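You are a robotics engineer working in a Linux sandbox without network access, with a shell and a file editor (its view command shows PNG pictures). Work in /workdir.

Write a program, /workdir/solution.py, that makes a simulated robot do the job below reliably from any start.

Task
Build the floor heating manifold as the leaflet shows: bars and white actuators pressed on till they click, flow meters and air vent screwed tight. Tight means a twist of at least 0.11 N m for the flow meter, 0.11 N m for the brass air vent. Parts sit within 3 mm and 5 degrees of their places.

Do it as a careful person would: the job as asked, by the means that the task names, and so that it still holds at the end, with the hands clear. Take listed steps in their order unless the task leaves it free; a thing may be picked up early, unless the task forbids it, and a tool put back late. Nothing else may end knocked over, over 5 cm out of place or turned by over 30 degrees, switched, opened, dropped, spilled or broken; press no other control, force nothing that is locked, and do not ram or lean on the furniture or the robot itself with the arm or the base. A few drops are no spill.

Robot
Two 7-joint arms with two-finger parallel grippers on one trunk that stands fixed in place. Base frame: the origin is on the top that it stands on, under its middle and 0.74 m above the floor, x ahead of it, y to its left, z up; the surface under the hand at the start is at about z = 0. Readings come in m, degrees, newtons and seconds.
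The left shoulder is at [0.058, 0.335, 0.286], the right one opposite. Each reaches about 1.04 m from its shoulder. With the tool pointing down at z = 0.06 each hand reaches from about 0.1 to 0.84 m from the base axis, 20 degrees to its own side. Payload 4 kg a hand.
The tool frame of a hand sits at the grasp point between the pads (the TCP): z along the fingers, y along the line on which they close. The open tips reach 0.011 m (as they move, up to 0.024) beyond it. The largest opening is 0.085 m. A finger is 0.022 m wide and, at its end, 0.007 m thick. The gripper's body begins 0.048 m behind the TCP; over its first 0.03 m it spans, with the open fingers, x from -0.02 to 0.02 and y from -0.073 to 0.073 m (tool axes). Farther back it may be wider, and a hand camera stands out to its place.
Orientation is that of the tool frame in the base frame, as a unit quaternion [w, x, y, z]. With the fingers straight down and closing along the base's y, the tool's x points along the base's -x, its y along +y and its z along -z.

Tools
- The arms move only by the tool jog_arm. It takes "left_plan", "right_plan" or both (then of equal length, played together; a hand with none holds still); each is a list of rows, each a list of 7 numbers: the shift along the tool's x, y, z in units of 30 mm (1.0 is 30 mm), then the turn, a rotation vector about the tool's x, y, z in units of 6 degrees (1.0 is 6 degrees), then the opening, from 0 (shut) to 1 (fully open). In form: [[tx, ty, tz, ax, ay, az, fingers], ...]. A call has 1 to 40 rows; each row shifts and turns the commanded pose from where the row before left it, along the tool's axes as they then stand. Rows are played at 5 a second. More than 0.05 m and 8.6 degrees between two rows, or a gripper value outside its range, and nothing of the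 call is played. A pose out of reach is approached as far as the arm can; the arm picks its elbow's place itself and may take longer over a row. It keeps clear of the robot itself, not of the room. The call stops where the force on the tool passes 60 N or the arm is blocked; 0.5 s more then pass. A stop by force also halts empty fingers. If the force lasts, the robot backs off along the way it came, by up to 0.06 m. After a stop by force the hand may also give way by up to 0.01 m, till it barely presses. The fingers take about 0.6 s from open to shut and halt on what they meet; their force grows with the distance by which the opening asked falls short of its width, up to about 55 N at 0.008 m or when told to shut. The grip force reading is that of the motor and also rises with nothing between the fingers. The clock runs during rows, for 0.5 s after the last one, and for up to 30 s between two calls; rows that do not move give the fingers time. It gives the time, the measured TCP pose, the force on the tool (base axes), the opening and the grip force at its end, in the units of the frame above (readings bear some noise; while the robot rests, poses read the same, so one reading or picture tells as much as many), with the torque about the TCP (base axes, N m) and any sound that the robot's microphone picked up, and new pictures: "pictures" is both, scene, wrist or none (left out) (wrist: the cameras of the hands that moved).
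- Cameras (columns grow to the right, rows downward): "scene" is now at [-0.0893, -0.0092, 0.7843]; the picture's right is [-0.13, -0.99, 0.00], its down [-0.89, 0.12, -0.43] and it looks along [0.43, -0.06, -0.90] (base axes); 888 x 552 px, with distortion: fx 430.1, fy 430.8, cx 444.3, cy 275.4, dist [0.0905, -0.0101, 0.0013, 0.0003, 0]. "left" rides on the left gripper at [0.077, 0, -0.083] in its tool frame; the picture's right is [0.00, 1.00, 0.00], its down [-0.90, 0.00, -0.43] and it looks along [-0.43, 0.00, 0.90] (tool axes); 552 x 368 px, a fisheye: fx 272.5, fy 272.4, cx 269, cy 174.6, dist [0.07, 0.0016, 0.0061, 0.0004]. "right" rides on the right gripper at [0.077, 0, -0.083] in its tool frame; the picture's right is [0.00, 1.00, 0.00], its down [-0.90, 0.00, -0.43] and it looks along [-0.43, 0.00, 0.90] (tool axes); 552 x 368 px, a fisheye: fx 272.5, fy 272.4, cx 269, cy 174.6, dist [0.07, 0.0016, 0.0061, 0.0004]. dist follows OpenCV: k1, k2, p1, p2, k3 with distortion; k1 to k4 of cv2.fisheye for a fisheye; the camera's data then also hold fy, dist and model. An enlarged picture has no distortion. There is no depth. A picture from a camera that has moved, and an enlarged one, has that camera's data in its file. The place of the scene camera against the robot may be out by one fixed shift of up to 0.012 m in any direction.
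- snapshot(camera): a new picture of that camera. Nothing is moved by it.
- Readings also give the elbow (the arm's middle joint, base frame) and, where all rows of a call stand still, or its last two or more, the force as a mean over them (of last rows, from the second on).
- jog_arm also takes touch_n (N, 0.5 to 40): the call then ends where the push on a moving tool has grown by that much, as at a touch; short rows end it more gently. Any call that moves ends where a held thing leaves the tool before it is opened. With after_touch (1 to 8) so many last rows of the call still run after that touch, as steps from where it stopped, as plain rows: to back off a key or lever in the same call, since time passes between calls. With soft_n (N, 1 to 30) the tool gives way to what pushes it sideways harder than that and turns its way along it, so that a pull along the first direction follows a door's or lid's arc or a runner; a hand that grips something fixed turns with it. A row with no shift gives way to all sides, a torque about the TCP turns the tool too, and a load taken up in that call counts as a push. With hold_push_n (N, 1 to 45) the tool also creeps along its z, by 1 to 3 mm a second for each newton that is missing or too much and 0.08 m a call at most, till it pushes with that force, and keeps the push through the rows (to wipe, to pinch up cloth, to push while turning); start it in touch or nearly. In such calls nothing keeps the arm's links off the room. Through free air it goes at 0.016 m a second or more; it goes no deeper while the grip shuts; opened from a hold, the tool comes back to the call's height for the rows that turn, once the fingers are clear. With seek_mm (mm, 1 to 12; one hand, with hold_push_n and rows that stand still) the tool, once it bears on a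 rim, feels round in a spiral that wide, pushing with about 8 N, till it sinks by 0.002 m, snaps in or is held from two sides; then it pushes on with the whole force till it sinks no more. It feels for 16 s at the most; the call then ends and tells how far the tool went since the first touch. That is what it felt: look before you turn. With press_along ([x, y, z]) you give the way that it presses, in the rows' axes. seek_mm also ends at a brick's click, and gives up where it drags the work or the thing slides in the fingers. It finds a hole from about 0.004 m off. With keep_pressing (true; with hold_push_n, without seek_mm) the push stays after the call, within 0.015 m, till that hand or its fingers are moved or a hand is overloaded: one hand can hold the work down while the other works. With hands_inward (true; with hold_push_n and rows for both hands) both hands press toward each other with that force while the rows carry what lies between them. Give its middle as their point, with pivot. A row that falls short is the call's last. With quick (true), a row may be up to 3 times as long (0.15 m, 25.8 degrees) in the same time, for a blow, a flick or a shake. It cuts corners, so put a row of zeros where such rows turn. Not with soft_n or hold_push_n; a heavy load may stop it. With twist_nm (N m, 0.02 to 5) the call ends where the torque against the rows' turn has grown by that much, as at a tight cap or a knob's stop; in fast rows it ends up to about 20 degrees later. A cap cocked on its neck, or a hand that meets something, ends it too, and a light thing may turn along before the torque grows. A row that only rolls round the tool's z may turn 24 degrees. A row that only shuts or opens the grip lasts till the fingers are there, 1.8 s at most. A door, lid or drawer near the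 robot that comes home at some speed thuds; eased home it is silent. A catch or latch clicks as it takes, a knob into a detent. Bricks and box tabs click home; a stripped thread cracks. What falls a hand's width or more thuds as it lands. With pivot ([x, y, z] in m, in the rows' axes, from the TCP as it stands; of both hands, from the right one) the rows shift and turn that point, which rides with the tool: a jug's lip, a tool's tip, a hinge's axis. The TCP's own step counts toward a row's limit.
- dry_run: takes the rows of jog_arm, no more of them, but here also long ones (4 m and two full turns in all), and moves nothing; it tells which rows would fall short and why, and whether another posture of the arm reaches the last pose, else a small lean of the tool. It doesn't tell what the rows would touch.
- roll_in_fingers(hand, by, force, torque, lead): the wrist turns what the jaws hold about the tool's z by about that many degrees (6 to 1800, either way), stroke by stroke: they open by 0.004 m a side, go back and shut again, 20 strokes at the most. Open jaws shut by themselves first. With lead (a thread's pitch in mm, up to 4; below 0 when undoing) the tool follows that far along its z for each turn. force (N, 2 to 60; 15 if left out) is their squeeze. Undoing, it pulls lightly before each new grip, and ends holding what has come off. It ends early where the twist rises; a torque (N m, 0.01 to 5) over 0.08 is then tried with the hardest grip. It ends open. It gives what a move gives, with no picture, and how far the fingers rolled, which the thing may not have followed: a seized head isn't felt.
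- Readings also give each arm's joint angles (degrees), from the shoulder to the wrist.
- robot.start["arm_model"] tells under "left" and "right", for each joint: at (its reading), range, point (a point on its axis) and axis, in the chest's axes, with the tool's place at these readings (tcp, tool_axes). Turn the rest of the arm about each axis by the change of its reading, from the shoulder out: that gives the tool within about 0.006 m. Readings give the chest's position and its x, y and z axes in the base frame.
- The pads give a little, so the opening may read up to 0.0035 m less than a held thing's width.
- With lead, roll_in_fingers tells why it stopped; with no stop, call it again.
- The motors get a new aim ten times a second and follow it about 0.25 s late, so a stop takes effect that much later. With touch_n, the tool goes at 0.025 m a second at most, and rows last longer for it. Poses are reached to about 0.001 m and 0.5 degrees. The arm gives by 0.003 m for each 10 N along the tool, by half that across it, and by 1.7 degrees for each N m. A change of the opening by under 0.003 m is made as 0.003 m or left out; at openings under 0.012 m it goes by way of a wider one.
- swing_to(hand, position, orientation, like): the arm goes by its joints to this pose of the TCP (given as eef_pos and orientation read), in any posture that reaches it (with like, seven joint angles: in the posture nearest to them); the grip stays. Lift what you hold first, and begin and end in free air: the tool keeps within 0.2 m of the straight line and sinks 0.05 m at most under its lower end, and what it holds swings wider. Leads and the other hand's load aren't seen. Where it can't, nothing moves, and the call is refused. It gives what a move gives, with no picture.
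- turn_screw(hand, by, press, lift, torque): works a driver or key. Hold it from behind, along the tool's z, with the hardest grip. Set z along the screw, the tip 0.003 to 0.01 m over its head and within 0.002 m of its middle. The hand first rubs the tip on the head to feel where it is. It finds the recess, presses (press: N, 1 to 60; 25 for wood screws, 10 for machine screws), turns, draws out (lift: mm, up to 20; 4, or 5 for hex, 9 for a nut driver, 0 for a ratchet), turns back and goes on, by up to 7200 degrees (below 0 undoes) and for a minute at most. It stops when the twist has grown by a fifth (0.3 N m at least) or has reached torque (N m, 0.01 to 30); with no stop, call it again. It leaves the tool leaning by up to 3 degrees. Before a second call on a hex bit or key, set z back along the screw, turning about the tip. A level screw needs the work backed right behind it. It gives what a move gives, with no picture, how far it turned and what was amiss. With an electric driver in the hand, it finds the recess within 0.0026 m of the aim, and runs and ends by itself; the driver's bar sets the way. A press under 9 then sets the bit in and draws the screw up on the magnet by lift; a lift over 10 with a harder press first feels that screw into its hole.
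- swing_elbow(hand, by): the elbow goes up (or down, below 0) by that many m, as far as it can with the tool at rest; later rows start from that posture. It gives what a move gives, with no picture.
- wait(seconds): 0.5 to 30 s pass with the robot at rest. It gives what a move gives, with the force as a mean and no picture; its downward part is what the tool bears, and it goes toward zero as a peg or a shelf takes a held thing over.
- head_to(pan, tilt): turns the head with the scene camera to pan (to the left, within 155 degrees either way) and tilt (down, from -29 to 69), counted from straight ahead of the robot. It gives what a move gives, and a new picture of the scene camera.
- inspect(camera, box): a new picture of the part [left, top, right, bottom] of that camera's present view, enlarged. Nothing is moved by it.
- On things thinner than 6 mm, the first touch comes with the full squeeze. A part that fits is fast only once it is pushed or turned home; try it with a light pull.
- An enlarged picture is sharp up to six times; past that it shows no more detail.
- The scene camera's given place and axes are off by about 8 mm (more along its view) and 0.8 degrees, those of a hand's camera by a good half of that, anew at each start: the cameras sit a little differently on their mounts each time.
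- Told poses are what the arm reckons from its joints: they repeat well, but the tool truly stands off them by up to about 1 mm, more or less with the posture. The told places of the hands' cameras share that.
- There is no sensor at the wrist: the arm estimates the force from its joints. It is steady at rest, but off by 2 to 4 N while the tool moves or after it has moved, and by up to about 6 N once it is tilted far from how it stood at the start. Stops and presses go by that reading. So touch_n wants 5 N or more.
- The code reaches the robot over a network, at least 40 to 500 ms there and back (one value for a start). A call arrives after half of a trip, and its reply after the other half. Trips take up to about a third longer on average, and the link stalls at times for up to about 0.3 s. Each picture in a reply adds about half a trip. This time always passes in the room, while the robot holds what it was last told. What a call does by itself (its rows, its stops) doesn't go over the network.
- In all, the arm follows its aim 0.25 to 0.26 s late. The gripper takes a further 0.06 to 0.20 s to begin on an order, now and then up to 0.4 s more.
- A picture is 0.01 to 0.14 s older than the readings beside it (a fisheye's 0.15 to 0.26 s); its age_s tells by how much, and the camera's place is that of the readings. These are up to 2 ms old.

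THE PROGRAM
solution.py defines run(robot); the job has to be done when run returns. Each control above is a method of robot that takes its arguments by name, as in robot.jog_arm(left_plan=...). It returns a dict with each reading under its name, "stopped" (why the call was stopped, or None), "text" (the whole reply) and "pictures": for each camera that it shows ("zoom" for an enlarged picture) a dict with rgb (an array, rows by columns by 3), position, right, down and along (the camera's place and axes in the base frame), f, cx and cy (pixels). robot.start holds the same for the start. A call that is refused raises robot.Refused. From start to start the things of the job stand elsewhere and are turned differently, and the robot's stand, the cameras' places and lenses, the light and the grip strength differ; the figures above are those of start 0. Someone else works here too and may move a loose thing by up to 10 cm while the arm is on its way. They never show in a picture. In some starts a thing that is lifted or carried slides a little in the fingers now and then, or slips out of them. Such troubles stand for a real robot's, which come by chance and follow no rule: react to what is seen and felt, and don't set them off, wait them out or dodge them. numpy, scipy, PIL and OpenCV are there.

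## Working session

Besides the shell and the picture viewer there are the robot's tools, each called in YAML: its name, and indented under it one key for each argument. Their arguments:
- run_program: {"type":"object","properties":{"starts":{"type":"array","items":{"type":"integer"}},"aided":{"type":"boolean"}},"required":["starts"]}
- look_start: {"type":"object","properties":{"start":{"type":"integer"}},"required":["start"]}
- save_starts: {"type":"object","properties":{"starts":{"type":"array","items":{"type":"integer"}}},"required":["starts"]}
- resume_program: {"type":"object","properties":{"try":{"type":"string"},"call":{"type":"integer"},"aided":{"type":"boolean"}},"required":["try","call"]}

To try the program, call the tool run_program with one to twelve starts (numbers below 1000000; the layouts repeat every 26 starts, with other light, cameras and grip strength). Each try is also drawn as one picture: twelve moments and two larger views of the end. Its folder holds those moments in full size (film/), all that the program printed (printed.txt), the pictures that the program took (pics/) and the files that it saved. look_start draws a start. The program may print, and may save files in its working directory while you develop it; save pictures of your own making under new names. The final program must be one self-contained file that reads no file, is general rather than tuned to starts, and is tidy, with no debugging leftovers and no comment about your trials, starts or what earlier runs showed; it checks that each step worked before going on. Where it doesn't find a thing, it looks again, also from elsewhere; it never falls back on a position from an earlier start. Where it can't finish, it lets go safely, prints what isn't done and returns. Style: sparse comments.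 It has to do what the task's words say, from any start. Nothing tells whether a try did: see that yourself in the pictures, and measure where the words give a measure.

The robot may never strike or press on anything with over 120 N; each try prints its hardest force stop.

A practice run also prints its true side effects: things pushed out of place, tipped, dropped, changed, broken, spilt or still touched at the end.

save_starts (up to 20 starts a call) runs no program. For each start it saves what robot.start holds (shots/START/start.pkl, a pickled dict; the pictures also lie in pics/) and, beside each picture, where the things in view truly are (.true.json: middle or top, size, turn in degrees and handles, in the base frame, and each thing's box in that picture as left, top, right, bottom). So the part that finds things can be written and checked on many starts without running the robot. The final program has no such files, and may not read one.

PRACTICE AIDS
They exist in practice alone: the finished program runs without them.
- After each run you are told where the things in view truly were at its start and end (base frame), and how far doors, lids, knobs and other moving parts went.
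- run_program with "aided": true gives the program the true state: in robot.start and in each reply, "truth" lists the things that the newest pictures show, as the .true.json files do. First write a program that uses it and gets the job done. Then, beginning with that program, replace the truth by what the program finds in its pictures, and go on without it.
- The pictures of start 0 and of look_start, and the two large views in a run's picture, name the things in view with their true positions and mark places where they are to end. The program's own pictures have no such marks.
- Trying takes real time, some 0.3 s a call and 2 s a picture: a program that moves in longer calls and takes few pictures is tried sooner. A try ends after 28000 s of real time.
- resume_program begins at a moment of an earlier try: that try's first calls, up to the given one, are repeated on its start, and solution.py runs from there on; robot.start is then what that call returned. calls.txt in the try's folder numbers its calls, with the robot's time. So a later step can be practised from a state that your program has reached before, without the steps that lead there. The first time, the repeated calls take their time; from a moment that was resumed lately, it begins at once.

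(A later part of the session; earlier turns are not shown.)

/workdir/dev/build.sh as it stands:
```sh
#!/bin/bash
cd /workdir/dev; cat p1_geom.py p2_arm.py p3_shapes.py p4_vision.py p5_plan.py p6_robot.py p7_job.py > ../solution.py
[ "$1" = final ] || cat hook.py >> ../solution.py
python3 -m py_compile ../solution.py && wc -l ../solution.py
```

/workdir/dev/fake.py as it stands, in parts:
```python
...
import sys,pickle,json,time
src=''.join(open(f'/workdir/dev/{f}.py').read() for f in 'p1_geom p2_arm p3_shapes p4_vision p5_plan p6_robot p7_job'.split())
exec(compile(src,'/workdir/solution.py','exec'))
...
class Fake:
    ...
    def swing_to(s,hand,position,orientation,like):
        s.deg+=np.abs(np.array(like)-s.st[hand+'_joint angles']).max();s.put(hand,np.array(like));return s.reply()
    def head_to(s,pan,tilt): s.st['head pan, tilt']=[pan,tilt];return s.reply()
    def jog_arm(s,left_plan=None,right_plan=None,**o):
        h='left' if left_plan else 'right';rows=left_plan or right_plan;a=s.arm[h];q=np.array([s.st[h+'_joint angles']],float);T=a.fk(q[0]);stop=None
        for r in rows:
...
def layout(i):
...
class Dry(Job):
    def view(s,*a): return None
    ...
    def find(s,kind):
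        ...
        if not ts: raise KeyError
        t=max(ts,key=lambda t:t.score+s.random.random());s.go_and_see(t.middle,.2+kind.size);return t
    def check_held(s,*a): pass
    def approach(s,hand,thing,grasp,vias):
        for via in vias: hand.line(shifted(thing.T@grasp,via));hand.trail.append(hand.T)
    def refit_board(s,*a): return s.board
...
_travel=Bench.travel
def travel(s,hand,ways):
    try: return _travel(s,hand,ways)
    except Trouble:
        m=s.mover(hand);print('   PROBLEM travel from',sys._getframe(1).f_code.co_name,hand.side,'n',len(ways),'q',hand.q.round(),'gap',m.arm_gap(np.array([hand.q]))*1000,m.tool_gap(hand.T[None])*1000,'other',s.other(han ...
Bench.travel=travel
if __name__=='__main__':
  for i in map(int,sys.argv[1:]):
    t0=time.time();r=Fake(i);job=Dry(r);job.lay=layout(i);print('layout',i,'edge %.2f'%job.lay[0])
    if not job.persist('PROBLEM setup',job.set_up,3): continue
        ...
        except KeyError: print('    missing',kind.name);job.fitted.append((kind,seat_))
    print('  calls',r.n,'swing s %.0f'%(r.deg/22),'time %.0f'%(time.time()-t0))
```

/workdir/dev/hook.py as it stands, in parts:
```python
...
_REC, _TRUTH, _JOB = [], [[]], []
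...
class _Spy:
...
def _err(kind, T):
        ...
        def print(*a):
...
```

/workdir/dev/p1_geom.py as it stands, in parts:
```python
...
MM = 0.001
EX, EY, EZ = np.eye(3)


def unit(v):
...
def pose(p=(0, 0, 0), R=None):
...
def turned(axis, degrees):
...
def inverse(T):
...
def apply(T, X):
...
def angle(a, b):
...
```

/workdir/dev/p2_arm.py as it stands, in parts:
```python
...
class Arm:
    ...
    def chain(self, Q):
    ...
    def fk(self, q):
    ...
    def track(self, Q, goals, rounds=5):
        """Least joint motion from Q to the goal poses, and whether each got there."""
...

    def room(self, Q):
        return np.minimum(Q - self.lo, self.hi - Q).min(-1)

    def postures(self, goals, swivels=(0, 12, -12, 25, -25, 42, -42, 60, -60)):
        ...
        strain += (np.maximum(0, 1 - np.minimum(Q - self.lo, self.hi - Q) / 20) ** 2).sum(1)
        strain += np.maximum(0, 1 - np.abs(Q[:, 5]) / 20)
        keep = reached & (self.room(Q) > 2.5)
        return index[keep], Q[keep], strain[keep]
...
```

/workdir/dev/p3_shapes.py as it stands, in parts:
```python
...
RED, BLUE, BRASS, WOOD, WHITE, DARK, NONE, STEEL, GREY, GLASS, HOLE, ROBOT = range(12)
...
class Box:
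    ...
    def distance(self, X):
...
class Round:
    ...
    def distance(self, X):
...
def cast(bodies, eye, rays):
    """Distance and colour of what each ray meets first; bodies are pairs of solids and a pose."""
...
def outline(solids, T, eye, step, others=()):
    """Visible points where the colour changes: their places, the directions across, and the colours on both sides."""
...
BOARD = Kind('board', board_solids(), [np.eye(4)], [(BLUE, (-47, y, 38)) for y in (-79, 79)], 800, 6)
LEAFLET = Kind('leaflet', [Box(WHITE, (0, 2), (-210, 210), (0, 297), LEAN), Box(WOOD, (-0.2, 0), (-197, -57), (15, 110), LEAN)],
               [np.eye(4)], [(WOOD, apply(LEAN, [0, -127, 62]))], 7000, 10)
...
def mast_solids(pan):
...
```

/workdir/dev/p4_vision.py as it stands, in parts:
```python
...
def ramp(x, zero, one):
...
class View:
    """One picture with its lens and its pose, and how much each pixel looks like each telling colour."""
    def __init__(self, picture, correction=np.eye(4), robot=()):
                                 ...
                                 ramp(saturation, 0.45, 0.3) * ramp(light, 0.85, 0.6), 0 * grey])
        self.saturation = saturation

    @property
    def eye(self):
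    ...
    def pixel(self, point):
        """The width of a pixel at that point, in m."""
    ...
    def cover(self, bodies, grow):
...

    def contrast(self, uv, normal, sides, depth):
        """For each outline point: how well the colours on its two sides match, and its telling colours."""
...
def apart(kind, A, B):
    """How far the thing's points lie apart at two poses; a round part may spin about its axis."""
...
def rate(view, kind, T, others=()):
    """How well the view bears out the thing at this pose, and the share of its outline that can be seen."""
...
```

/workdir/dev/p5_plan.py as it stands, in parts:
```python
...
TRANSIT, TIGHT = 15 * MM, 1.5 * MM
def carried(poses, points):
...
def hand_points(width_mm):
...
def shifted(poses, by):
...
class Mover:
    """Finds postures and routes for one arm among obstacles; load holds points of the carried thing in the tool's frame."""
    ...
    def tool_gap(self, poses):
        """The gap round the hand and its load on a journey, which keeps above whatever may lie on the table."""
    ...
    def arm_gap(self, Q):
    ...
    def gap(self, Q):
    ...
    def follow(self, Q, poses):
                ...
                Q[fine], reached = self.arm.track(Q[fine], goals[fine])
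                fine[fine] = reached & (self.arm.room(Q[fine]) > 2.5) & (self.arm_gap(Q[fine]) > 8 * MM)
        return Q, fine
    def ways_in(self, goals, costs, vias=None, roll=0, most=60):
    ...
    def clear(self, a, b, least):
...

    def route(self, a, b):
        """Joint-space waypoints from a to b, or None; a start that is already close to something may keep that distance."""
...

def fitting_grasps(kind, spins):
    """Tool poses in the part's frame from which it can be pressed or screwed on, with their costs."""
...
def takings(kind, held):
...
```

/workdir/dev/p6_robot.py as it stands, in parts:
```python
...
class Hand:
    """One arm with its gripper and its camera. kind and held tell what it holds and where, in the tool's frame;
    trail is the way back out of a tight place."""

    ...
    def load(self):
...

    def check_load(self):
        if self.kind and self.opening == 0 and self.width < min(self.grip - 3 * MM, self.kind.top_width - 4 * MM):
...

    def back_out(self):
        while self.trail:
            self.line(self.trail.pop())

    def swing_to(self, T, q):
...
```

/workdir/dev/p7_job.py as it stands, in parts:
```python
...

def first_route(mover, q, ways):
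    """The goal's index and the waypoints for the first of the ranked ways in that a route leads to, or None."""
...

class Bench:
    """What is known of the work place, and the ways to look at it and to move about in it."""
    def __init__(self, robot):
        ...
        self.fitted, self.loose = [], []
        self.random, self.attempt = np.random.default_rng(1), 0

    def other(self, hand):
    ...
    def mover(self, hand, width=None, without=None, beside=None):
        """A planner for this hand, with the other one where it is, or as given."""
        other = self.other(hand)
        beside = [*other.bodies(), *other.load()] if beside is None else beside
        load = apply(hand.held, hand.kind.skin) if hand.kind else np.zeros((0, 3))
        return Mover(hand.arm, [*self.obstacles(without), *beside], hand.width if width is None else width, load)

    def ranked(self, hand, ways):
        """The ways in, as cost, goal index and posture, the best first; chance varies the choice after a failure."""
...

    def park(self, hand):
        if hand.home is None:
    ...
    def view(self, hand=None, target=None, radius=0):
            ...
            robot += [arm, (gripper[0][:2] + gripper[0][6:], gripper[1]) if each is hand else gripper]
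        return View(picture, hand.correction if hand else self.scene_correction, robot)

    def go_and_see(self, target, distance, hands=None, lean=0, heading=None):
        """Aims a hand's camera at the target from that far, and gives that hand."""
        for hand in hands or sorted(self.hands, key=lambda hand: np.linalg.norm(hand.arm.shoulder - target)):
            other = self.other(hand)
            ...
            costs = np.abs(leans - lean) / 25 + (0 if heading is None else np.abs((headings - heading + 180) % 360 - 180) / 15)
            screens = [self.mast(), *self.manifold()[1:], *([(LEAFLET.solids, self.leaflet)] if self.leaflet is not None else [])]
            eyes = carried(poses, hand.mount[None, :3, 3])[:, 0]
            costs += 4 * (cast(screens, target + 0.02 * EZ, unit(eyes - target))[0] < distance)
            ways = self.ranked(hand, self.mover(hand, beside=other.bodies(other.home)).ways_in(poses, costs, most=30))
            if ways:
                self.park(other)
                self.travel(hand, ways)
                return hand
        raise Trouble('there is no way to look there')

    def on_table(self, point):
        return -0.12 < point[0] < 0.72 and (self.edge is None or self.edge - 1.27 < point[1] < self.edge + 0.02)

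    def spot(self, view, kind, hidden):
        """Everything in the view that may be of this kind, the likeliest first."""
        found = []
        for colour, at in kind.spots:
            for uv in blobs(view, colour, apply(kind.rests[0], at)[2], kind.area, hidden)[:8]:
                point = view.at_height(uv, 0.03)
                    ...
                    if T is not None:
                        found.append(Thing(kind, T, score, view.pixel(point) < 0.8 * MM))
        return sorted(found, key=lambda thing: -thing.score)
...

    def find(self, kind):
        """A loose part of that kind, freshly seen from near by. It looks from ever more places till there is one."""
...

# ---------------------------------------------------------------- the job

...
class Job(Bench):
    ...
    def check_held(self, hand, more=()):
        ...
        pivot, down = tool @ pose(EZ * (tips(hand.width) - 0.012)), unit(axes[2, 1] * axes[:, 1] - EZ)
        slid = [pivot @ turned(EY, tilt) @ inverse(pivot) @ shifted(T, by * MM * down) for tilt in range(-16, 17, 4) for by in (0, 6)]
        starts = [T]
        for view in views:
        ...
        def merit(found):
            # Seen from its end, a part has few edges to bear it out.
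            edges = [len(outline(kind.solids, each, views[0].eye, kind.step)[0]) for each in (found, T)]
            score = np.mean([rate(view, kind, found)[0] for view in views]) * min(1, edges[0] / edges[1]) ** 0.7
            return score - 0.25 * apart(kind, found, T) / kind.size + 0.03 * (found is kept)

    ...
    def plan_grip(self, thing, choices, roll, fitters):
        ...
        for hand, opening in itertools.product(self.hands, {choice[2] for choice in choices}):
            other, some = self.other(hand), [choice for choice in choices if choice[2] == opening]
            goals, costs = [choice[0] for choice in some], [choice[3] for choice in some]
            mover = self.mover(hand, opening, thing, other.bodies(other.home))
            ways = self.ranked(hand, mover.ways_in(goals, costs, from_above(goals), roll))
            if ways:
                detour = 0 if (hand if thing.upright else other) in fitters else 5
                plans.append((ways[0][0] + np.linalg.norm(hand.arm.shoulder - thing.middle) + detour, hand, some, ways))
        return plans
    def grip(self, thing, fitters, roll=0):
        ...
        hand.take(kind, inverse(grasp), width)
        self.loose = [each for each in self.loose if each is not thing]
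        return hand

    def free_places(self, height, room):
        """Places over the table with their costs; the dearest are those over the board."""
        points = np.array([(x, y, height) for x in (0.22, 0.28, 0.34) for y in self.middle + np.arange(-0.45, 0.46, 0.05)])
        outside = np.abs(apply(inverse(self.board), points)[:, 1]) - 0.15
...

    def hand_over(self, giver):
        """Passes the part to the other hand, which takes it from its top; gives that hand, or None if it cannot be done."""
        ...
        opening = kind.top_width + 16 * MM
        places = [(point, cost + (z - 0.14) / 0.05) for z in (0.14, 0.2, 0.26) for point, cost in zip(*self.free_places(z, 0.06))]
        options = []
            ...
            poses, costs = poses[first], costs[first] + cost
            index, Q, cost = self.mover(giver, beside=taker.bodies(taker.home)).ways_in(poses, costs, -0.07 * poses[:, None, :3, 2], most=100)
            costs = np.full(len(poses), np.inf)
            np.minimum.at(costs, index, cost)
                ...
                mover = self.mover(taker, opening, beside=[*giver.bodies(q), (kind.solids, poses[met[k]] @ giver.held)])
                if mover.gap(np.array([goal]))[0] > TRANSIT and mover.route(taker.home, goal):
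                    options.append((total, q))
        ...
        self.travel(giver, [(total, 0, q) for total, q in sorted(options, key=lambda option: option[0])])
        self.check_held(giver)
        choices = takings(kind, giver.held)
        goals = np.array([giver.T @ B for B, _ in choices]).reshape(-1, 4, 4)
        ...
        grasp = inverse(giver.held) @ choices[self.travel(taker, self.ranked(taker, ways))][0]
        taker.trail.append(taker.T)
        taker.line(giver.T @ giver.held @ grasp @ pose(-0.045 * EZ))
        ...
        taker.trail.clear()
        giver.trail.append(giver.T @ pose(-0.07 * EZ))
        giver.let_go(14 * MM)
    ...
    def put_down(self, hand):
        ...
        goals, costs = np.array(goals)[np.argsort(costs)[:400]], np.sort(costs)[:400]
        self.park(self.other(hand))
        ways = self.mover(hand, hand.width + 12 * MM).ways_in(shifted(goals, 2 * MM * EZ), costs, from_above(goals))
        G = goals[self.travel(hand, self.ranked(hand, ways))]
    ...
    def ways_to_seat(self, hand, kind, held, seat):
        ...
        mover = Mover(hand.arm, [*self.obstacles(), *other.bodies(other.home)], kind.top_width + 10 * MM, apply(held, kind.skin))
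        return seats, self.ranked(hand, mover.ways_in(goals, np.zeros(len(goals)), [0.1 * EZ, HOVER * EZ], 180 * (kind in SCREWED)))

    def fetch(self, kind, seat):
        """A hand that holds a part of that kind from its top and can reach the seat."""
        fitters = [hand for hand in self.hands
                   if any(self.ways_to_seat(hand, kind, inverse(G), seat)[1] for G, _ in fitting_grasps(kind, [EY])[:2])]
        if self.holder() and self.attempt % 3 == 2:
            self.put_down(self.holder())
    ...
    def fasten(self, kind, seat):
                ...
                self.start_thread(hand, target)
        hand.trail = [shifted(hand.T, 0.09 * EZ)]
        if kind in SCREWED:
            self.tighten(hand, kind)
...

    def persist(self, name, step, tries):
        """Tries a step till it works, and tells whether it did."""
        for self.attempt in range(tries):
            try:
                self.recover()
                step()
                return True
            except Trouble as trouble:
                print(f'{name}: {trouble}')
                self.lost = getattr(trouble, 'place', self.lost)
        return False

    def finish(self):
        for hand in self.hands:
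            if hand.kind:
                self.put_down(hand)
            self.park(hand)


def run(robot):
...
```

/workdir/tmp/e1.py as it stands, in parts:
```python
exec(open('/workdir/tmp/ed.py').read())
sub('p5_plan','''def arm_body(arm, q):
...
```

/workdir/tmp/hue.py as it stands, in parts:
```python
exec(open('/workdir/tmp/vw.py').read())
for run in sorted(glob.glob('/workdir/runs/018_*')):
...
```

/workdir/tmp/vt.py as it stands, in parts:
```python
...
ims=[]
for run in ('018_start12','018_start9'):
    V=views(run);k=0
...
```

```bash
cd /workdir && export OPENBLAS_NUM_THREADS=1 && cp -r dev tmp/dev_018 && grep -n "saturation\b" dev/p[5-7]*.py; cat > tmp/e2.py <<'E'
exec(open('/workdir/tmp/ed.py').read())
sub('p1_geom','''EX, EY, EZ = np.eye(3)
''','''EX, EY, EZ = np.eye(3)
RANDOM = np.random.default_rng(1)
''')
# --- vision
sub('p4_vision','''        self.saturation = saturation
''','''        self.golden = hue / 4.5 + saturation / 0.17
''')
sub('p4_vision','''    def contrast(self, uv''','''    def tell_brass_from(self, wood):
        """Over these bodies, only what is more golden than their wood counts as brass."""
        mask = self.cover(wood, 3 * MM) & (self.colours[WOOD] > 0)
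        if mask.any():
            self.colours[BRASS][mask] *= ramp(self.golden[mask] - np.percentile(self.golden[mask], 30), 0.7, 1.3)

    def contrast(self, uv''')
# --- routes
between('p5_plan','    def route(self, a, b):','def fitting_grasps','''    def margin(self, a, b):
        """The gap to keep between two postures; one that is already close to something may keep that distance."""
        return min(0.8 * TRANSIT, self.gap(np.array([a, b])).min() - 1.5 * MM)

    def level(self, a, b, height, straight):
        """Waypoints from a to b that keep the hand and its load no higher than these ends, or that height, call for."""
        Q = np.linspace(a, b, int(np.abs(b - a).max() / 28) + 2)
        T = self.arm.chain(Q)[2]
        if straight:
            T[:, :3, 3] = np.linspace(T[0, :3, 3], T[-1, :3, 3], len(T))
        low = carried(T, np.vstack([hand_points(round(self.width / MM))[0], self.load]))[..., 2].min(1)
        lift = np.maximum(np.linspace(low[0], low[-1], len(T)), height) - low
        Q, reached = self.arm.track(Q, shifted(T, lift[:, None] * EZ), 12)
        if not reached.all() or self.arm.room(Q[1:]).min() < 2.5:
            return None
        return [*Q[int(lift[0] < 5 * MM):len(Q) - int(lift[-1] < 5 * MM)], b]

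    def route(self, a, b, height):
        """Free joint-space waypoints from a to b at that height, or None."""
        least = self.margin(a, b)
        for path in (self.level(a, b, height, straight) for straight in (True, False)) if height or len(self.load) else [[b]]:
            if path and all(self.clear(p, q, least) for p, q in zip([a, *path], path)):
                return path
        return None

    def detour(self, a, b):
        """Waypoints from a to b by two random trees of paths that grow till they meet, or None."""
        least, trees = self.margin(a, b), ([[a]], [[b]])
        lo, hi = np.maximum(np.minimum(a, b) - 50, self.arm.lo + 5), np.minimum(np.maximum(a, b) + 50, self.arm.hi - 5)

        def nearest(tree, q):
            return min(tree, key=lambda path: np.abs(path[-1] - q) @ [4, 4, 3, 3, 2, 2, 1])

        for k, aim in enumerate(RANDOM.uniform(lo, hi, (400, 7))):
            path = nearest(trees[k % 2], aim)
            q = path[-1] + (aim - path[-1]) * min(1, 35 / np.abs(aim - path[-1]).max())
            if self.clear(path[-1], q, least):
                trees[k % 2].append([*path, q])
                rest = nearest(trees[1 - k % 2], q)
                if self.clear(q, rest[-1], least):
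                    return [*path, q, *rest[::-1]][::-1 if k % 2 else 1][1:]
        return None

    def first_route(self, q, ways, chance=0, detours=2):
        """The goal's index and the waypoints for the best of the ranked ways in that a route leads to, or None.
        A load is carried as low as it can be."""
        tries = itertools.product(ways[:6] + ways[6::max(1, len(ways) // 5)], (0, 0.07, 0.1, 0.145, 0.21, 0.32))
        dread = 20 if len(self.load) else 0.1
        for (_, index, goal), height in sorted(tries, key=lambda pair: pair[0][0] + dread * pair[1] + chance * RANDOM.random()):
            if route := self.route(q, goal, height):
                return index, route
        for _, index, goal in ways[:detours]:
            if route := self.detour(q, goal):
                return index, route
        return None


''')
# --- hand
sub('p6_robot','''    def back_out(self):
        while self.trail:
            self.line(self.trail.pop())
''','''    def mark(self, by=0):
        self.trail.append(self.T[:3, 3] + by)

    def back_out(self):
        while self.trail:
            self.line(pose(self.trail.pop(), self.T[:3, :3]))
''')
sub('p6_robot','trail is the way back out of a tight place','trail lists the places that lead back out of a tight spot')
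# --- job
between('p7_job','def first_route(mover','class Bench','')
sub('p7_job','''        self.random, self.attempt = np.random.default_rng(1), 0
''','''        self.attempt = 0
''')
between('p7_job','    def ranked(self','    def park(self','''    def aside(self, hand):
        """The bodies of the other arm when it is parked."""
        other = self.other(hand)
        return other.bodies(other.home)

    def ranked(self, hand, ways):
        """The ways in, as cost, goal index and posture, the best first; chance varies the choice after a failure."""
        index, Q, cost = ways
        cost = cost + hand.effort(Q) + 0.7 * self.attempt * RANDOM.random(index.max(initial=0) + 1)[index]
        return [(cost[k], index[k], Q[k]) for k in np.argsort(cost)]

    def travel(self, hand, ways):
        """Takes the arm to the best of the ranked postures that it finds a route to, and gives its goal's index."""
        found = self.mover(hand).first_route(hand.q, ways, 0.1 * self.attempt)
        if not found:
            raise Trouble(f'no way was found for the {hand.side} hand')
        for waypoint in found[1]:
            hand.swing(waypoint)
        return found[0]

''')
sub('p6_robot','''    def check_load(self):''','''    def effort(self, Q):
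        """The cost of going to these postures, which is higher with a load."""
        return np.abs(Q - self.q).max(1, initial=0) / (80 if self.kind else 300)

    def check_load(self):''')
sub('p7_job','''        return View(picture, hand.correction if hand else self.scene_correction, robot)
''','''        view = View(picture, hand.correction if hand else self.scene_correction, robot)
        if self.board is not None:
            view.tell_brass_from([(BOARD.solids[:1], self.board)])
        return view
''')
between('p7_job','        for hand in hands or sorted(self.hands','    def on_table','''        screens = [self.mast(), *self.manifold()[1:], *([(LEAFLET.solids, self.leaflet)] if self.leaflet is not None else [])]
        plans = []
        for hand in hands or self.hands:
            poses, leans, headings = map(np.array, zip(*viewpoints(target, hand.mount[:3, 3], distance)))
            costs = np.abs(leans - lean) / 25 + (0 if heading is None else np.abs((headings - heading + 180) % 360 - 180) / 15)
            eyes = carried(poses, hand.mount[None, :3, 3])[:, 0]
            costs += 4 * (cast(screens, target + 0.02 * EZ, unit(eyes - target))[0] < distance)
            mover = self.mover(hand, beside=self.aside(hand))
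            if ways := self.ranked(hand, mover.ways_in(poses, costs, most=30)):
                plans.append((ways[0][0] + 2 * np.linalg.norm(hand.arm.shoulder - target), hand, mover, ways))
        for _, hand, mover, ways in sorted(plans, key=lambda plan: plan[0]):
            if mover.first_route(hand.q, ways, detours=0):
                self.park(self.other(hand))
                self.travel(hand, ways)
                return hand
        raise Trouble('there is no way to look there')

''')
sub('p7_job','view.pixel(point) < 0.8 * MM))','view.pixel(point) < 0.75 * MM + kind.size / 400))')
between('p7_job','    def find(self, kind):','# ---------------------------------------------------------------- the job','''    def look_at(self, place, distance):
        with contextlib.suppress(Trouble):
            self.observe(self.view(self.go_and_see(place, distance)))

    def confirm(self, thing, heading):
        """The part as it is seen from near by, or None if it is not there."""
        self.loose.remove(thing)
        hand = self.go_and_see(thing.middle, 0.2 + thing.kind.size, heading=heading)
        for radius in (0.06, 0.14):
            self.observe(self.view(hand, thing.middle, thing.kind.size + radius))
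            if near := [each for each in self.near(thing.kind, thing.middle, radius + 0.04) if each.close]:
                return min(near, key=lambda each: np.linalg.norm(each.middle - thing.middle))
        return None

    def find(self, kind):
        """A loose part of that kind, freshly seen from near by. It looks from ever more places till there is one."""
        if self.lost is not None:
            known, place, self.lost = [thing.middle for thing in self.loose], self.lost * [1, 1, 0], None
            self.look_at(place, 0.33)
            for thing in self.loose:
                thing.score += all(np.linalg.norm(thing.middle - point) > 0.02 for point in known)
        places = [(0.25, -0.5), (0.25, 0.5), (0.1, -0.25), (0.1, 0.25), (0.3, 0), (0.5, -0.45), (0.5, 0.4), (0, -0.5), (0, 0.5)]
        for place in [None, *places, None, None]:
            for heading in (None, *RANDOM.uniform(0, 360, 3)):
                if things := [thing for thing in self.loose if thing.kind is kind]:
                    thing = max(things, key=lambda thing: thing.score + 0.15 * thing.close + 0.2 * self.attempt * RANDOM.random())
                    if thing := self.confirm(thing, heading):
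                        return thing
            if place is None:
                self.look_over()
            else:
                self.look_at(np.array([place[0], self.middle + place[1], 0]), 0.4)
        raise Trouble(f'no {kind.name} is to be found')


''')
sub('p7_job','''        slid = [pivot @ turned(EY, tilt) @ inverse(pivot) @ shifted(T, by * MM * down) for tilt in range(-16, 17, 4) for by in (0, 6)]
''','''        tilts = range(-64, 65, 4) if more else range(-16, 17, 4)
        slid = [pivot @ turned(EY, tilt) @ inverse(pivot) @ shifted(T, by * MM * down) for tilt in tilts for by in (0, 6)]
''')
sub('p7_job','''            edges = [len(outline(kind.solids, each, views[0].eye, kind.step)[0]) for each in (found, T)]
''','''            edges = [sum(len(outline(kind.solids, each, view.eye, kind.step)[0]) for view in views) for each in (found, T)]
''')
sub('p7_job','''            return score - 0.25 * apart(kind, found, T) / kind.size + 0.03 * (found is kept)''','''            return score - 0.25 * min(apart(kind, found, T) / kind.size, 0.5) + 0.03 * (found is kept)''')
sub('p7_job','hand.trail.append(hand.T)','hand.mark()',0)
sub('p7_job','taker.trail.append(taker.T)','taker.mark()')
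sub('p7_job','giver.trail.append(giver.T @ pose(-0.07 * EZ))','giver.mark(-0.07 * giver.T[:3, 2])')
sub('p7_job','''        hand.trail = [shifted(hand.T, 0.09 * EZ)]
''','''        hand.trail.clear()
        hand.mark(0.09 * EZ)
''')
sub('p7_job','''            other, some = self.other(hand), [choice for choice in choices if choice[2] == opening]
            goals, costs = [choice[0] for choice in some], [choice[3] for choice in some]
            mover = self.mover(hand, opening, thing, other.bodies(other.home))
            ways = self.ranked(hand, mover.ways_in(goals, costs, from_above(goals), roll))
            if ways:
                detour = 0 if (hand if thing.upright else other) in fitters else 5
''','''            some = [choice for choice in choices if choice[2] == opening]
            goals, costs = [choice[0] for choice in some], [choice[3] for choice in some]
            mover = self.mover(hand, opening, thing, self.aside(hand))
            if ways := self.ranked(hand, mover.ways_in(goals, costs, from_above(goals), roll)):
                detour = 0 if (hand if thing.upright else self.other(hand)) in fitters else 5
''')
sub('p7_job','''            other = self.other(hand)
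            if first_route(self.mover(hand, some[0][2], beside=other.bodies(other.home)), hand.q, ways):
                break
''','''            if self.mover(hand, some[0][2], beside=self.aside(hand)).first_route(hand.q, ways):
                break
''')
sub('p7_job','''        self.park(other)
        hand.fingers(some[0][2])''','''        self.park(self.other(hand))
        hand.fingers(some[0][2])''')
sub('p7_job','''        self.loose = [each for each in self.loose if each is not thing]
        return hand
''','''        self.loose = [each for each in self.loose if each is not thing]
        places = np.linspace(hand.trail[-1], hand.trail[0], 9)
        free = self.mover(hand).tool_gap(np.array([pose(place, G[:3, :3]) for place in places])) > TRANSIT
        hand.trail[0] = places[free.argmax() if free.any() else -1]
        return hand
''')
sub('p7_job','''(z - 0.14) / 0.05) for z in (0.14, 0.2, 0.26)''','''(z - 0.11) / 0.04) for z in (0.11, 0.14, 0.2, 0.26)''')
sub('p7_job','''            index, Q, cost = self.mover(giver, beside=taker.bodies(taker.home)).ways_in(poses, costs, -0.07 * poses[:, None, :3, 2], most=100)
''','''            index, Q, cost = self.mover(giver, beside=self.aside(giver)).ways_in(poses, costs, -0.07 * poses[:, None, :3, 2], most=100)
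            cost += giver.effort(Q)
''')
sub('p7_job','mover.route(taker.home, goal):','mover.first_route(taker.home, [(0, 0, goal)], detours=0):')
sub('p7_job','''        other = self.other(hand)
        mover = Mover(hand.arm, [*self.obstacles(), *other.bodies(other.home)],''','''        mover = Mover(hand.arm, [*self.obstacles(), *self.aside(hand)],''')
sub('p7_job','[0.1 * EZ, HOVER * EZ]','[0.07 * EZ, HOVER * EZ]')
between('p7_job','    def persist(self','    def finish','''    def persist(self, name, step, tries):
        """Tries a step till it works, and tells whether it did. A slip does not count against the way that was tried."""
        self.attempt = 0
        for _ in range(3 * tries):
            try:
                self.recover()
                step()
                return True
            except Dropped as slip:
                print(f'{name}: {slip}')
                self.lost = slip.place
            except Trouble as trouble:
                print(f'{name}: {trouble}')
                self.attempt += 1
                if self.attempt == tries:
                    break
        return False

''')
sub('fake','s.random.random()','RANDOM.random()')
sub('fake','hand.trail.append(hand.T)','hand.mark()')
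sub('fake',"s.deg+=np.abs(np.array(like)-s.st[hand+'_joint angles']).max();","""s.deg+=np.abs(np.array(like)-s.st[hand+'_joint angles']).max()
        for h in s.job.hands:
            if h.side==hand and h.kind: s.high.append(max(apply(h.arm.fk(q)@h.held,h.kind.middle)[2] for q in np.linspace(h.q,like,5))*1000)
        """)
sub('fake',"job.lay=layout(i);","job.lay=layout(i);r.job=job;r.high=[];")
sub('fake',"'time %.0f'%(time.time()-t0))","'time %.0f'%(time.time()-t0),'carry n',len(r.high),np.percentile(r.high,[10,50,90,100]).round())")
E
python3 tmp/e2.py && python3 --version && (python3 dev/fake.py 6 0 9 > tmp/fa.txt 2>&1 &) ; python3 dev/fake.py 11 1 10 > tmp/fb.txt 2>&1; sleep 15; grep -hv takes tmp/fa.txt tmp/fb.txt | cut -c1-220
```

```text
Python 3.13.15
layout 11 edge 0.55
  calls 379 swing s 308 time 78 carry n 78 [ 94. 130. 181. 323.]
layout 1 edge 0.54
  calls 395 swing s 306 time 87 carry n 75 [ 92. 125. 174. 181.]
layout 10 edge 0.45
    missing actuator
  calls 373 swing s 305 time 75 carry n 89 [ 96. 145. 177. 186.]
```

```bash
cd /workdir && export OPENBLAS_NUM_THREADS=1 && sleep 5; grep -hv takes tmp/fa.txt | cut -c1-220; python3 - <<'E'
exec(open('/workdir/tmp/ed.py').read())
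sub('fake','''    try: return _travel(s,hand,ways)
''','''    try:
        r=s.link.robot;n=len(r.high);q=hand.q;T=hand.T;k=_travel(s,hand,ways)
        if r.high[n:] and max(r.high[n:])>195: print('   HIGH',sys._getframe(1).f_code.co_name,hand.kind.name,hand.side,np.array(r.high[n:]).round(),T[:3,3]*1000,q.round(),'->',hand.T[:3,3]*1000,hand.q.round())
        return k
''')
E
(python3 dev/fake.py 6 2 3 > tmp/fa.txt 2>&1 &) ; python3 dev/fake.py 11 4 5 > tmp/fb.txt 2>&1; sleep 25; grep -hv takes tmp/fa.txt tmp/fb.txt | cut -c1-260
```

```text
layout 6 edge 0.44
  calls 417 swing s 340 time 88 carry n 89 [ 94. 131. 176. 181.]
layout 0 edge 0.55
  calls 402 swing s 318 time 94 carry n 88 [ 91. 128. 176. 241.]
layout 9 edge 0.43
  calls 374 swing s 279 time 75 carry n 86 [ 95. 143. 176. 181.]
layout 6 edge 0.44
  calls 417 swing s 340 time 89 carry n 89 [ 94. 131. 176. 181.]
layout 2 edge 0.51
  calls 378 swing s 289 time 78 carry n 82 [ 94. 125. 176. 181.]
layout 3 edge 0.45
  calls 414 swing s 343 time 87 carry n 107 [ 93. 126. 174. 181.]
layout 11 edge 0.55
   HIGH hand_over actuator left [165. 168. 178. 180. 200. 200.] [ 152.2 -173.   100.1] [79. 40. -0. 90.  0. 51. 75.] -> [340. 177. 110.] [-11.  47.  16. 134. -70.  71.   4.]
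   HIGH hand_over actuator right [108. 187. 190. 323. 323.] [ 112.5 -505.2  103.3] [-74.  24.   0. 130.  -0.  50.  90.] -> [340. 177. 110.] [ 31.  42. -21. 115.  69. -19. 154.]
  calls 379 swing s 308 time 79 carry n 78 [ 94. 130. 181. 323.]
layout 4 edge 0.66
  calls 371 swing s 300 time 73 carry n 68 [ 87. 121. 166. 174.]
layout 5 edge 0.36
      JOINT LIMIT right [[  59.   16.   18.  132.  -77.   16. -176.]]
PROBLEM red bar: the right hand did not get through: limit
   HIGH hand_over blue bar right [227. 250. 268. 269. 269. 247.] [ 213.9 -530.4  103.3] [-42.  22.  -9. 131.  26.  42.  -5.] -> [340.  85. 110.] [ 49.  33.  -0. 136.  20. -35.  85.]
   HIGH hand_over actuator right [427. 509. 509. 353. 238. 238.] [ 354.  -518.5   90.1] [ -10.   27.   30.  123.  -24.   35. -146.] -> [340.  85. 110.] [  33.   35.  -21.  136.    3.  -33. -164.]
  calls 438 swing s 364 time 94 carry n 104 [ 96. 160. 235. 509.]
```

```bash
cd /workdir && export OPENBLAS_NUM_THREADS=1 && python3 - <<'E'
exec(open('/workdir/tmp/ed.py').read())
between('p7_job','    def hand_over(self, giver):','''        self.check_held(giver)
        choices''','''    def offers(self, giver, B, cost, opening):
        """Postures in which the giver can hold the part out to the other hand, whose tool is to come to B, with costs."""
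        taker = self.other(giver)
        places = [(point, extra + (z - 0.11) / 0.04 + np.linalg.norm(point - giver.T[:3, 3]))
                  for z in (0.11, 0.14, 0.2, 0.26) for point, extra in zip(*self.free_places(z, 0.06))]
        poses, costs = map(np.array, zip(*sorted(meetings(B, taker.sign, places), key=lambda item: item[1])[:500]))
        index, Q, totals = self.mover(giver, beside=self.aside(giver)).ways_in(poses, costs + cost, -0.07 * poses[:, None, :3, 2], most=160)
        totals += giver.effort(Q)
        best = list({index[k]: k for k in np.argsort(-totals)}.values())
        poses, Q, goals = poses[index[best]], Q[best], poses[index[best]] @ B
        ways = self.ranked(taker, self.mover(taker, opening, beside=[]).ways_in(goals, totals[best], -0.09 * goals[:, None, :3, 2]))
        found = {}
        for total, k, goal in ways[:150:2]:
            if k not in found and len(found) < 8:
                q = giver.arm.track(Q[[k]], poses[k], 12)[0][0]
                mover = self.mover(taker, opening, beside=[*giver.bodies(q), (giver.kind.solids, poses[k] @ giver.held)])
                if mover.gap(np.array([goal]))[0] > TRANSIT and mover.first_route(taker.home, [(0, 0, goal)], detours=0):
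                    found[k] = total, 0, q
        return list(found.values())

    def hand_over(self, giver):
        """Passes the part to the other hand, which takes it from its top; gives that hand, or None if it cannot be done."""
        taker, kind = self.other(giver), giver.kind
        opening = kind.top_width + 16 * MM
        offers = [offer for B, cost in takings(kind, giver.held)[:2] for offer in self.offers(giver, B, cost, opening)]
        if not offers:
            return None
        self.park(taker)
        self.travel(giver, sorted(offers, key=lambda offer: offer[0]))
''')
sub('p5_plan','ways[:6] + ways[6::max(1, len(ways) // 5)]','ways[:8] + ways[8::max(1, len(ways) // 8)]')
E
(python3 dev/fake.py 5 2 3 > tmp/fa.txt 2>&1 &) ; python3 dev/fake.py 11 18 22 > tmp/fb.txt 2>&1; sleep 25; grep -hv takes tmp/fa.txt tmp/fb.txt | cut -c1-260
```

```text
layout 11 edge 0.55
  calls 367 swing s 300 time 89 carry n 71 [ 89. 122. 174. 181.]
layout 18 edge 0.36
      JOINT LIMIT right [[  60.   17.   18.  132.  -77.   16. -177.]]
PROBLEM blue bar: the right hand did not get through: limit
  calls 389 swing s 289 time 108 carry n 92 [ 93. 129. 176. 181.]
layout 22 edge 0.41
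  calls 377 swing s 278 time 104 carry n 84 [ 94. 126. 175. 184.]
```

```bash
cd /workdir && export OPENBLAS_NUM_THREADS=1 && sleep 20; grep -hv takes tmp/fa.txt | cut -c1-260; grep -B3 -A3 "JOINT" tmp/fb.txt | cut -c1-170; python3 -c "
import pickle;s=pickle.load(open('/workdir/shots/0/start.pkl','rb'));print(s['arm_model']['left']['range'])"
```

```text
layout 5 edge 0.36
      JOINT LIMIT right [[  59.   16.   18.  132.  -77.   16. -176.]]
PROBLEM red bar: the right hand did not get through: limit
   HIGH hand_over blue bar right [162. 186. 206. 206. 206. 220. 218. 182.] [ 213.9 -530.4  103.3] [-42.  22.  -9. 131.  26.  42.  -5.] -> [340.  85. 110.] [ 15.  48. -17. 131.  61. -48.  94.]
      JOINT LIMIT left [[  70.   71.  -43.    2.   43.  107. -131.]]
PROBLEM air vent: the left hand did not get through: limit
  calls 424 swing s 360 time 117 carry n 99 [ 94. 136. 177. 220.]
layout 2 edge 0.51
  calls 369 swing s 275 time 100 carry n 76 [ 93. 124. 176. 181.]
layout 3 edge 0.45
  calls 408 swing s 338 time 109 carry n 104 [ 93. 131. 174. 181.]
    right takes red bar at [393.  -24.5 102.6] tilt 60 held [-28.  -0.   8.] 0 [  6.  47.  -0. 128. -94.  59.  85.]
    right takes blue bar at [ 333.3 -416.5   29.9] tilt 10 held [25.  -0.  13.2] 90 [ -26.   33.    1.  132.  -23.   23. -123.]
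    left takes blue bar at [297.7  73.7 102.6] tilt 60 held [28.  0.  8.] 0 [  2.  48.  -0. 125. -63.  63.  82.]
      JOINT LIMIT right [[  60.   17.   18.  132.  -77.   16. -177.]]
PROBLEM blue bar: the right hand did not get through: limit
    right takes flow meter at [173.8 -42.9  28.2] tilt 7 held [11.6 -0.  11.5] 105 [ 72.  35.  -0. 126.  10.  26.  24.]
    left takes flow meter at [340.   33.1 156.1] tilt 52 held [-0. -0. 53.] 0 [ 10.  30.  -1. 136. -89.  51. -17.]
[[-175.0, 175.0], [-126.0, 126.0], [-175.0, 175.0], [2.0, 145.0], [-175.0, 175.0], [-117.0, 117.0], [-175.0, 175.0]]
```

```bash
cd /workdir && export OPENBLAS_NUM_THREADS=1 && python3 - <<'E'
exec(open('/workdir/tmp/ed.py').read())
sub('p2_arm','''        strain += np.maximum(0, 1 - np.abs(Q[:, 5]) / 20)
''','''        strain += np.maximum(0, 1 - np.abs(Q[:, 5]) / 20) + 5 * np.maximum(0, 1 - np.abs(Q[:, 3]) / 45) ** 2
''')
sub('p5_plan','''fine[fine] = reached & (self.arm.room(Q[fine]) > 2.5) & (self.arm_gap(Q[fine]) > 8 * MM)''','''fine[fine] = reached & (self.arm.room(Q[fine], [2, 2, 2, 2, 7, 2, 7]) > 0.5) & (self.arm_gap(Q[fine]) > 8 * MM)''')
sub('p2_arm','''    def room(self, Q):
        return np.minimum(Q - self.lo, self.hi - Q).min(-1)
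''','''    def room(self, Q, spare=0):
        return (np.minimum(Q - self.lo, self.hi - Q) - spare).min(-1)
''')
sub('p7_job','''        fitters = [hand for hand in self.hands
                   if any(self.ways_to_seat(hand, kind, inverse(G), seat)[1] for G, _ in fitting_grasps(kind, [EY])[:2])]
''','''        costs = [min((way[0] for G, _ in fitting_grasps(kind, [EY])[:2] for way in self.ways_to_seat(hand, kind, inverse(G), seat)[1]),
                     default=np.inf) for hand in self.hands]
        fitters = [hand for hand, cost in zip(self.hands, costs) if cost < min(costs) + 1.5]
''')
E
cat > tmp/t_close.py <<'E'
exec(open('/workdir/tmp/vw.py').read())
def job_for(o):
    class J(Job):
        def __init__(s): pass
    j=J();j.board=o['board'];j.leaflet=o['leaflet'];j.edge=o['board'][1,3]+.625;j.fitted=STEPS[:o['fitted']];j.loose=[];j.attempt=0;j.hands=[];return j
def obs(run,n,V):
    o=V[n];o=dict(o,pic=dict(o['pic'],rgb=cv2.imdecode(o['pic']['rgb'],1)));v=mk(o);v.robot.append((mast_solids(o['pan']),np.eye(4)));v.tell_brass_from([(BOARD.solids[:1],o['board'])]);j=job_for(o);_TRUTH[0]=o['truth'];Bench.observe.__closure__[[c.cell_contents.__class__.__name__=='function' and c.cell_contents.__name__=='observe' for c in Bench.observe.__closure__].index(True)].cell_contents(j,v)
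    return j,v
if __name__=='__main__':
  for run,ns,name in (('018_start9',(43,44,46,47,122),'red bar'),('018_start11',range(91,100),'blue bar'),('018_start12',(42,295,311,315),'air vent'),('018_start9',(41,906,911,916),'air vent')):
    V=views(run)
    for n in ns:
        if n not in V: continue
        j,v=obs(run,n,V)
        print(run,n,[(t.kind.name,round(float(t.score),2),bool(t.close),'px %.2f'%(v.pixel(t.middle)*1000),'share %.2f'%rate(v,t.kind,t.T)[1],_err(t.kind,t.T)) for t in j.loose if t.kind.name==name])
E
dev/build.sh; head -12 dev/replay.py; python3 tmp/t_close.py
```

```text
1872 ../solution.py
# usage: exec(open('dev/replay.py').read()); R=Replay('runs/013_start2', upto); run(R)
import os; os.environ['OPENBLAS_NUM_THREADS']='1'
import sys,pickle,json,time,glob
for _f in 'p1_geom p2_arm p3_shapes p4_vision p5_plan p6_robot p7_job hook'.split(): exec(compile(open(f'/workdir/dev/{_f}.py').read(),f'/workdir/dev/{_f}.py','exec'))
exec('def draw'+open('/workdir/dev/lib.py').read().split('def draw')[1])
class Stop(BaseException): pass
class Refused(Exception): pass
def unpack(r):
    r=dict(r)
    if r.get('pictures'): r['pictures']={c:{**p,'rgb':cv2.imdecode(p['rgb'],1)} for c,p in r['pictures'].items()}
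    return r
class Replay:
018_start9 43 [('red bar', 0.95, True, 'px 0.77', 'share 1.00', 'err [ 0.4  0.6 -0. ] tilt 0.0/0')]
018_start9 44 [('red bar', 0.91, False, 'px 1.06', 'share 1.00', 'err [ 0.   0.8 -0. ] tilt 0.0/0')]
018_start9 46 [('red bar', 0.95, True, 'px 0.77', 'share 1.00', 'err [ 0.4  1.2 -0. ] tilt 0.0/0')]
018_start9 47 [('red bar', 0.92, False, 'px 1.07', 'share 1.00', 'err [ 0.4  1.  -0. ] tilt 0.0/0')]
018_start9 122 [('red bar', 0.96, True, 'px 0.77', 'share 1.00', 'err [ 0.7  1.  -0. ] tilt 0.0/0')]
018_start11 92 [('blue bar', 0.86, True, 'px 0.78', 'share 1.00', 'err [ 0.4  0.9 -0. ] tilt 0.0/0')]
018_start11 93 [('blue bar', 0.81, False, 'px 1.04', 'share 1.00', 'err [ 0.5  0.1 -0. ] tilt 0.0/0')]
018_start11 95 [('blue bar', 0.85, True, 'px 0.77', 'share 1.00', 'err [ 0.8  0.5 -0. ] tilt 0.0/0')]
018_start11 96 [('blue bar', 0.82, False, 'px 1.04', 'share 1.00', 'err [ 0.8  0.4 -0. ] tilt 0.0/0')]
018_start11 98 [('blue bar', 0.86, True, 'px 0.77', 'share 1.00', 'err [ 0.7  0.5 -0. ] tilt 0.0/0')]
018_start11 99 [('blue bar', 0.82, False, 'px 1.04', 'share 1.00', 'err [ 0.7  0.4 -0. ] tilt 0.0/0')]
018_start12 42 [('air vent', 0.65, False, 'px 2.07', 'share 1.00', 'err [-7.9 -6.5 -0.3] tilt 88.0/88')]
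018_start12 295 [('air vent', 0.64, False, 'px 2.11', 'share 1.00', 'err [ 0.8 -2.6 -0.3] tilt 88.0/88')]
018_start12 311 [('air vent', 0.68, False, 'px 1.49', 'share 1.00', 'err [-0.1 -2.1 -0.3] tilt 88.0/88')]
018_start12 315 [('air vent', 0.61, False, 'px 1.63', 'share 1.00', 'err [ 0.2  0.3 -0.3] tilt 88.0/88')]
018_start9 41 [('air vent', 0.55, False, 'px 2.31', 'share 1.00', 'err [15.1  1.6 -0.3] tilt 88.0/88')]
018_start9 906 [('air vent', 0.55, False, 'px 2.33', 'share 1.00', 'err [-0.3 -1.9 -0.3] tilt 88.0/88')]
018_start9 911 []
018_start9 916 [('air vent', 0.58, False, 'px 2.13', 'share 1.00', 'err [-2.2 -1.4 -0.3] tilt 88.0/88')]
```

```bash
cd /workdir && export OPENBLAS_NUM_THREADS=1 && cat > tmp/t_held.py <<'E'
exec(open('/workdir/tmp/vw.py').read())
inner=[c.cell_contents for c in Job.check_held.__closure__ if getattr(c.cell_contents,'__name__','')=='check_held'][0]
def getv(o):
    o=dict(o,pic=dict(o['pic'],rgb=cv2.imdecode(o['pic']['rgb'],1)));v=mk(o);v.tell_brass_from([(BOARD.solids[:1],o['board'])]);return v
class H: pass
stats={}
for run in sys.argv[2:]:
    V=views(run)
    for n,o in V.items():
        if o['by']!='check_held': continue
        two=n-1 in V and V[n-1]['by']=='hand_over';d=o['hands'][o['side']];kind=KIND[d['kind']]
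        if not (two and 'two' in sys.argv[1] or not two and kind.name.split()[-1] in sys.argv[1]): continue
        h=H();h.kind,h.T,h.held,h.width=kind,d['T'],d['held'],d['width'];j=H();v=getv(o);j.view=lambda *a:v;_TRUTH[0]=o['truth']
        try: inner(j,h,[getv(V[n-1])] if two else [])
        except Trouble as e: print(run,n,e);continue
        T=h.T@h.held;m=apply(T,kind.middle if kind.spins else [-.005,0,.001]);t=truth(o,kind,m);e=(m-t['centre'])*1000;dt=angle(T[:3,2],EZ)-t['tilt']
        stats.setdefault((kind.name,two),[]).append(np.linalg.norm(e))
        if np.linalg.norm(e)>2.5 or abs(dt)>3: print(run,n,kind.name,two,'err',e,'tilt %.1f'%dt,'moved %.1f'%(apart(kind,h.held,d['held'])*1000),'score %.2f'%rate(v,kind,T)[0])
for k,e in stats.items(): print(k,len(e),np.percentile(e,[50,90,100]))
E
(python3 tmp/t_held.py two,vent 018_start{3,6,9,10,11} > tmp/fa.txt 2>&1 &); python3 tmp/t_held.py two,vent 018_start{12,13,14,15,16}; sleep 10; cat tmp/fa.txt
```

```text
018_start14 324 air vent False err [-0.4  2.1 -1.7] tilt 2.0 moved 6.8 score 0.72
018_start15 456 air vent False err [-2.2 -0.8 -1.4] tilt 1.3 moved 3.4 score 0.81
018_start15 458 air vent False err [-2.5 -1.1 -2.1] tilt -0.7 moved 0.5 score 0.75
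018_start15 540 actuator True err [-1.3  2.3  0.9] tilt 0.0 moved 4.0 score 0.48
018_start16 349 air vent False err [-1.6 -0.7 -2.1] tilt 2.0 moved 3.0 score 0.64
018_start16 351 air vent False err [-2.4 -0.9 -1. ] tilt -1.6 moved 0.5 score 0.61
('red bar', True) 5 [1.1 1.6 1.9]
('blue bar', True) 5 [1.6 1.9 1.9]
('flow meter', True) 16 [1.  1.4 2.4]
('air vent', False) 19 [1.1 2.8 3.5]
('air vent', True) 4 [0.6 0.9 0.9]
('actuator', True) 15 [0.8 1.5 2.8]
018_start6 346 air vent False err [-0.3 -2.3 -2.2] tilt -0.3 moved 1.5 score 0.66
018_start9 1068 air vent False err [-0.6 -2.  -1.8] tilt -1.6 moved 2.8 score 0.72
018_start9 1070 air vent False err [-1.5 -1.7 -2.7] tilt -1.6 moved 0.4 score 0.65
018_start11 1049 air vent False err [-1.6 -0.7 -2.1] tilt -0.5 moved 0.6 score 0.62
('red bar', True) 4 [1.1 1.2 1.2]
('blue bar', True) 4 [1.3 1.5 1.6]
('flow meter', True) 17 [0.8 1.3 2. ]
('air vent', False) 16 [1.1 3.  3.5]
('air vent', True) 4 [0.7 1.  1.1]
('actuator', True) 14 [0.9 1.2 1.5]
```

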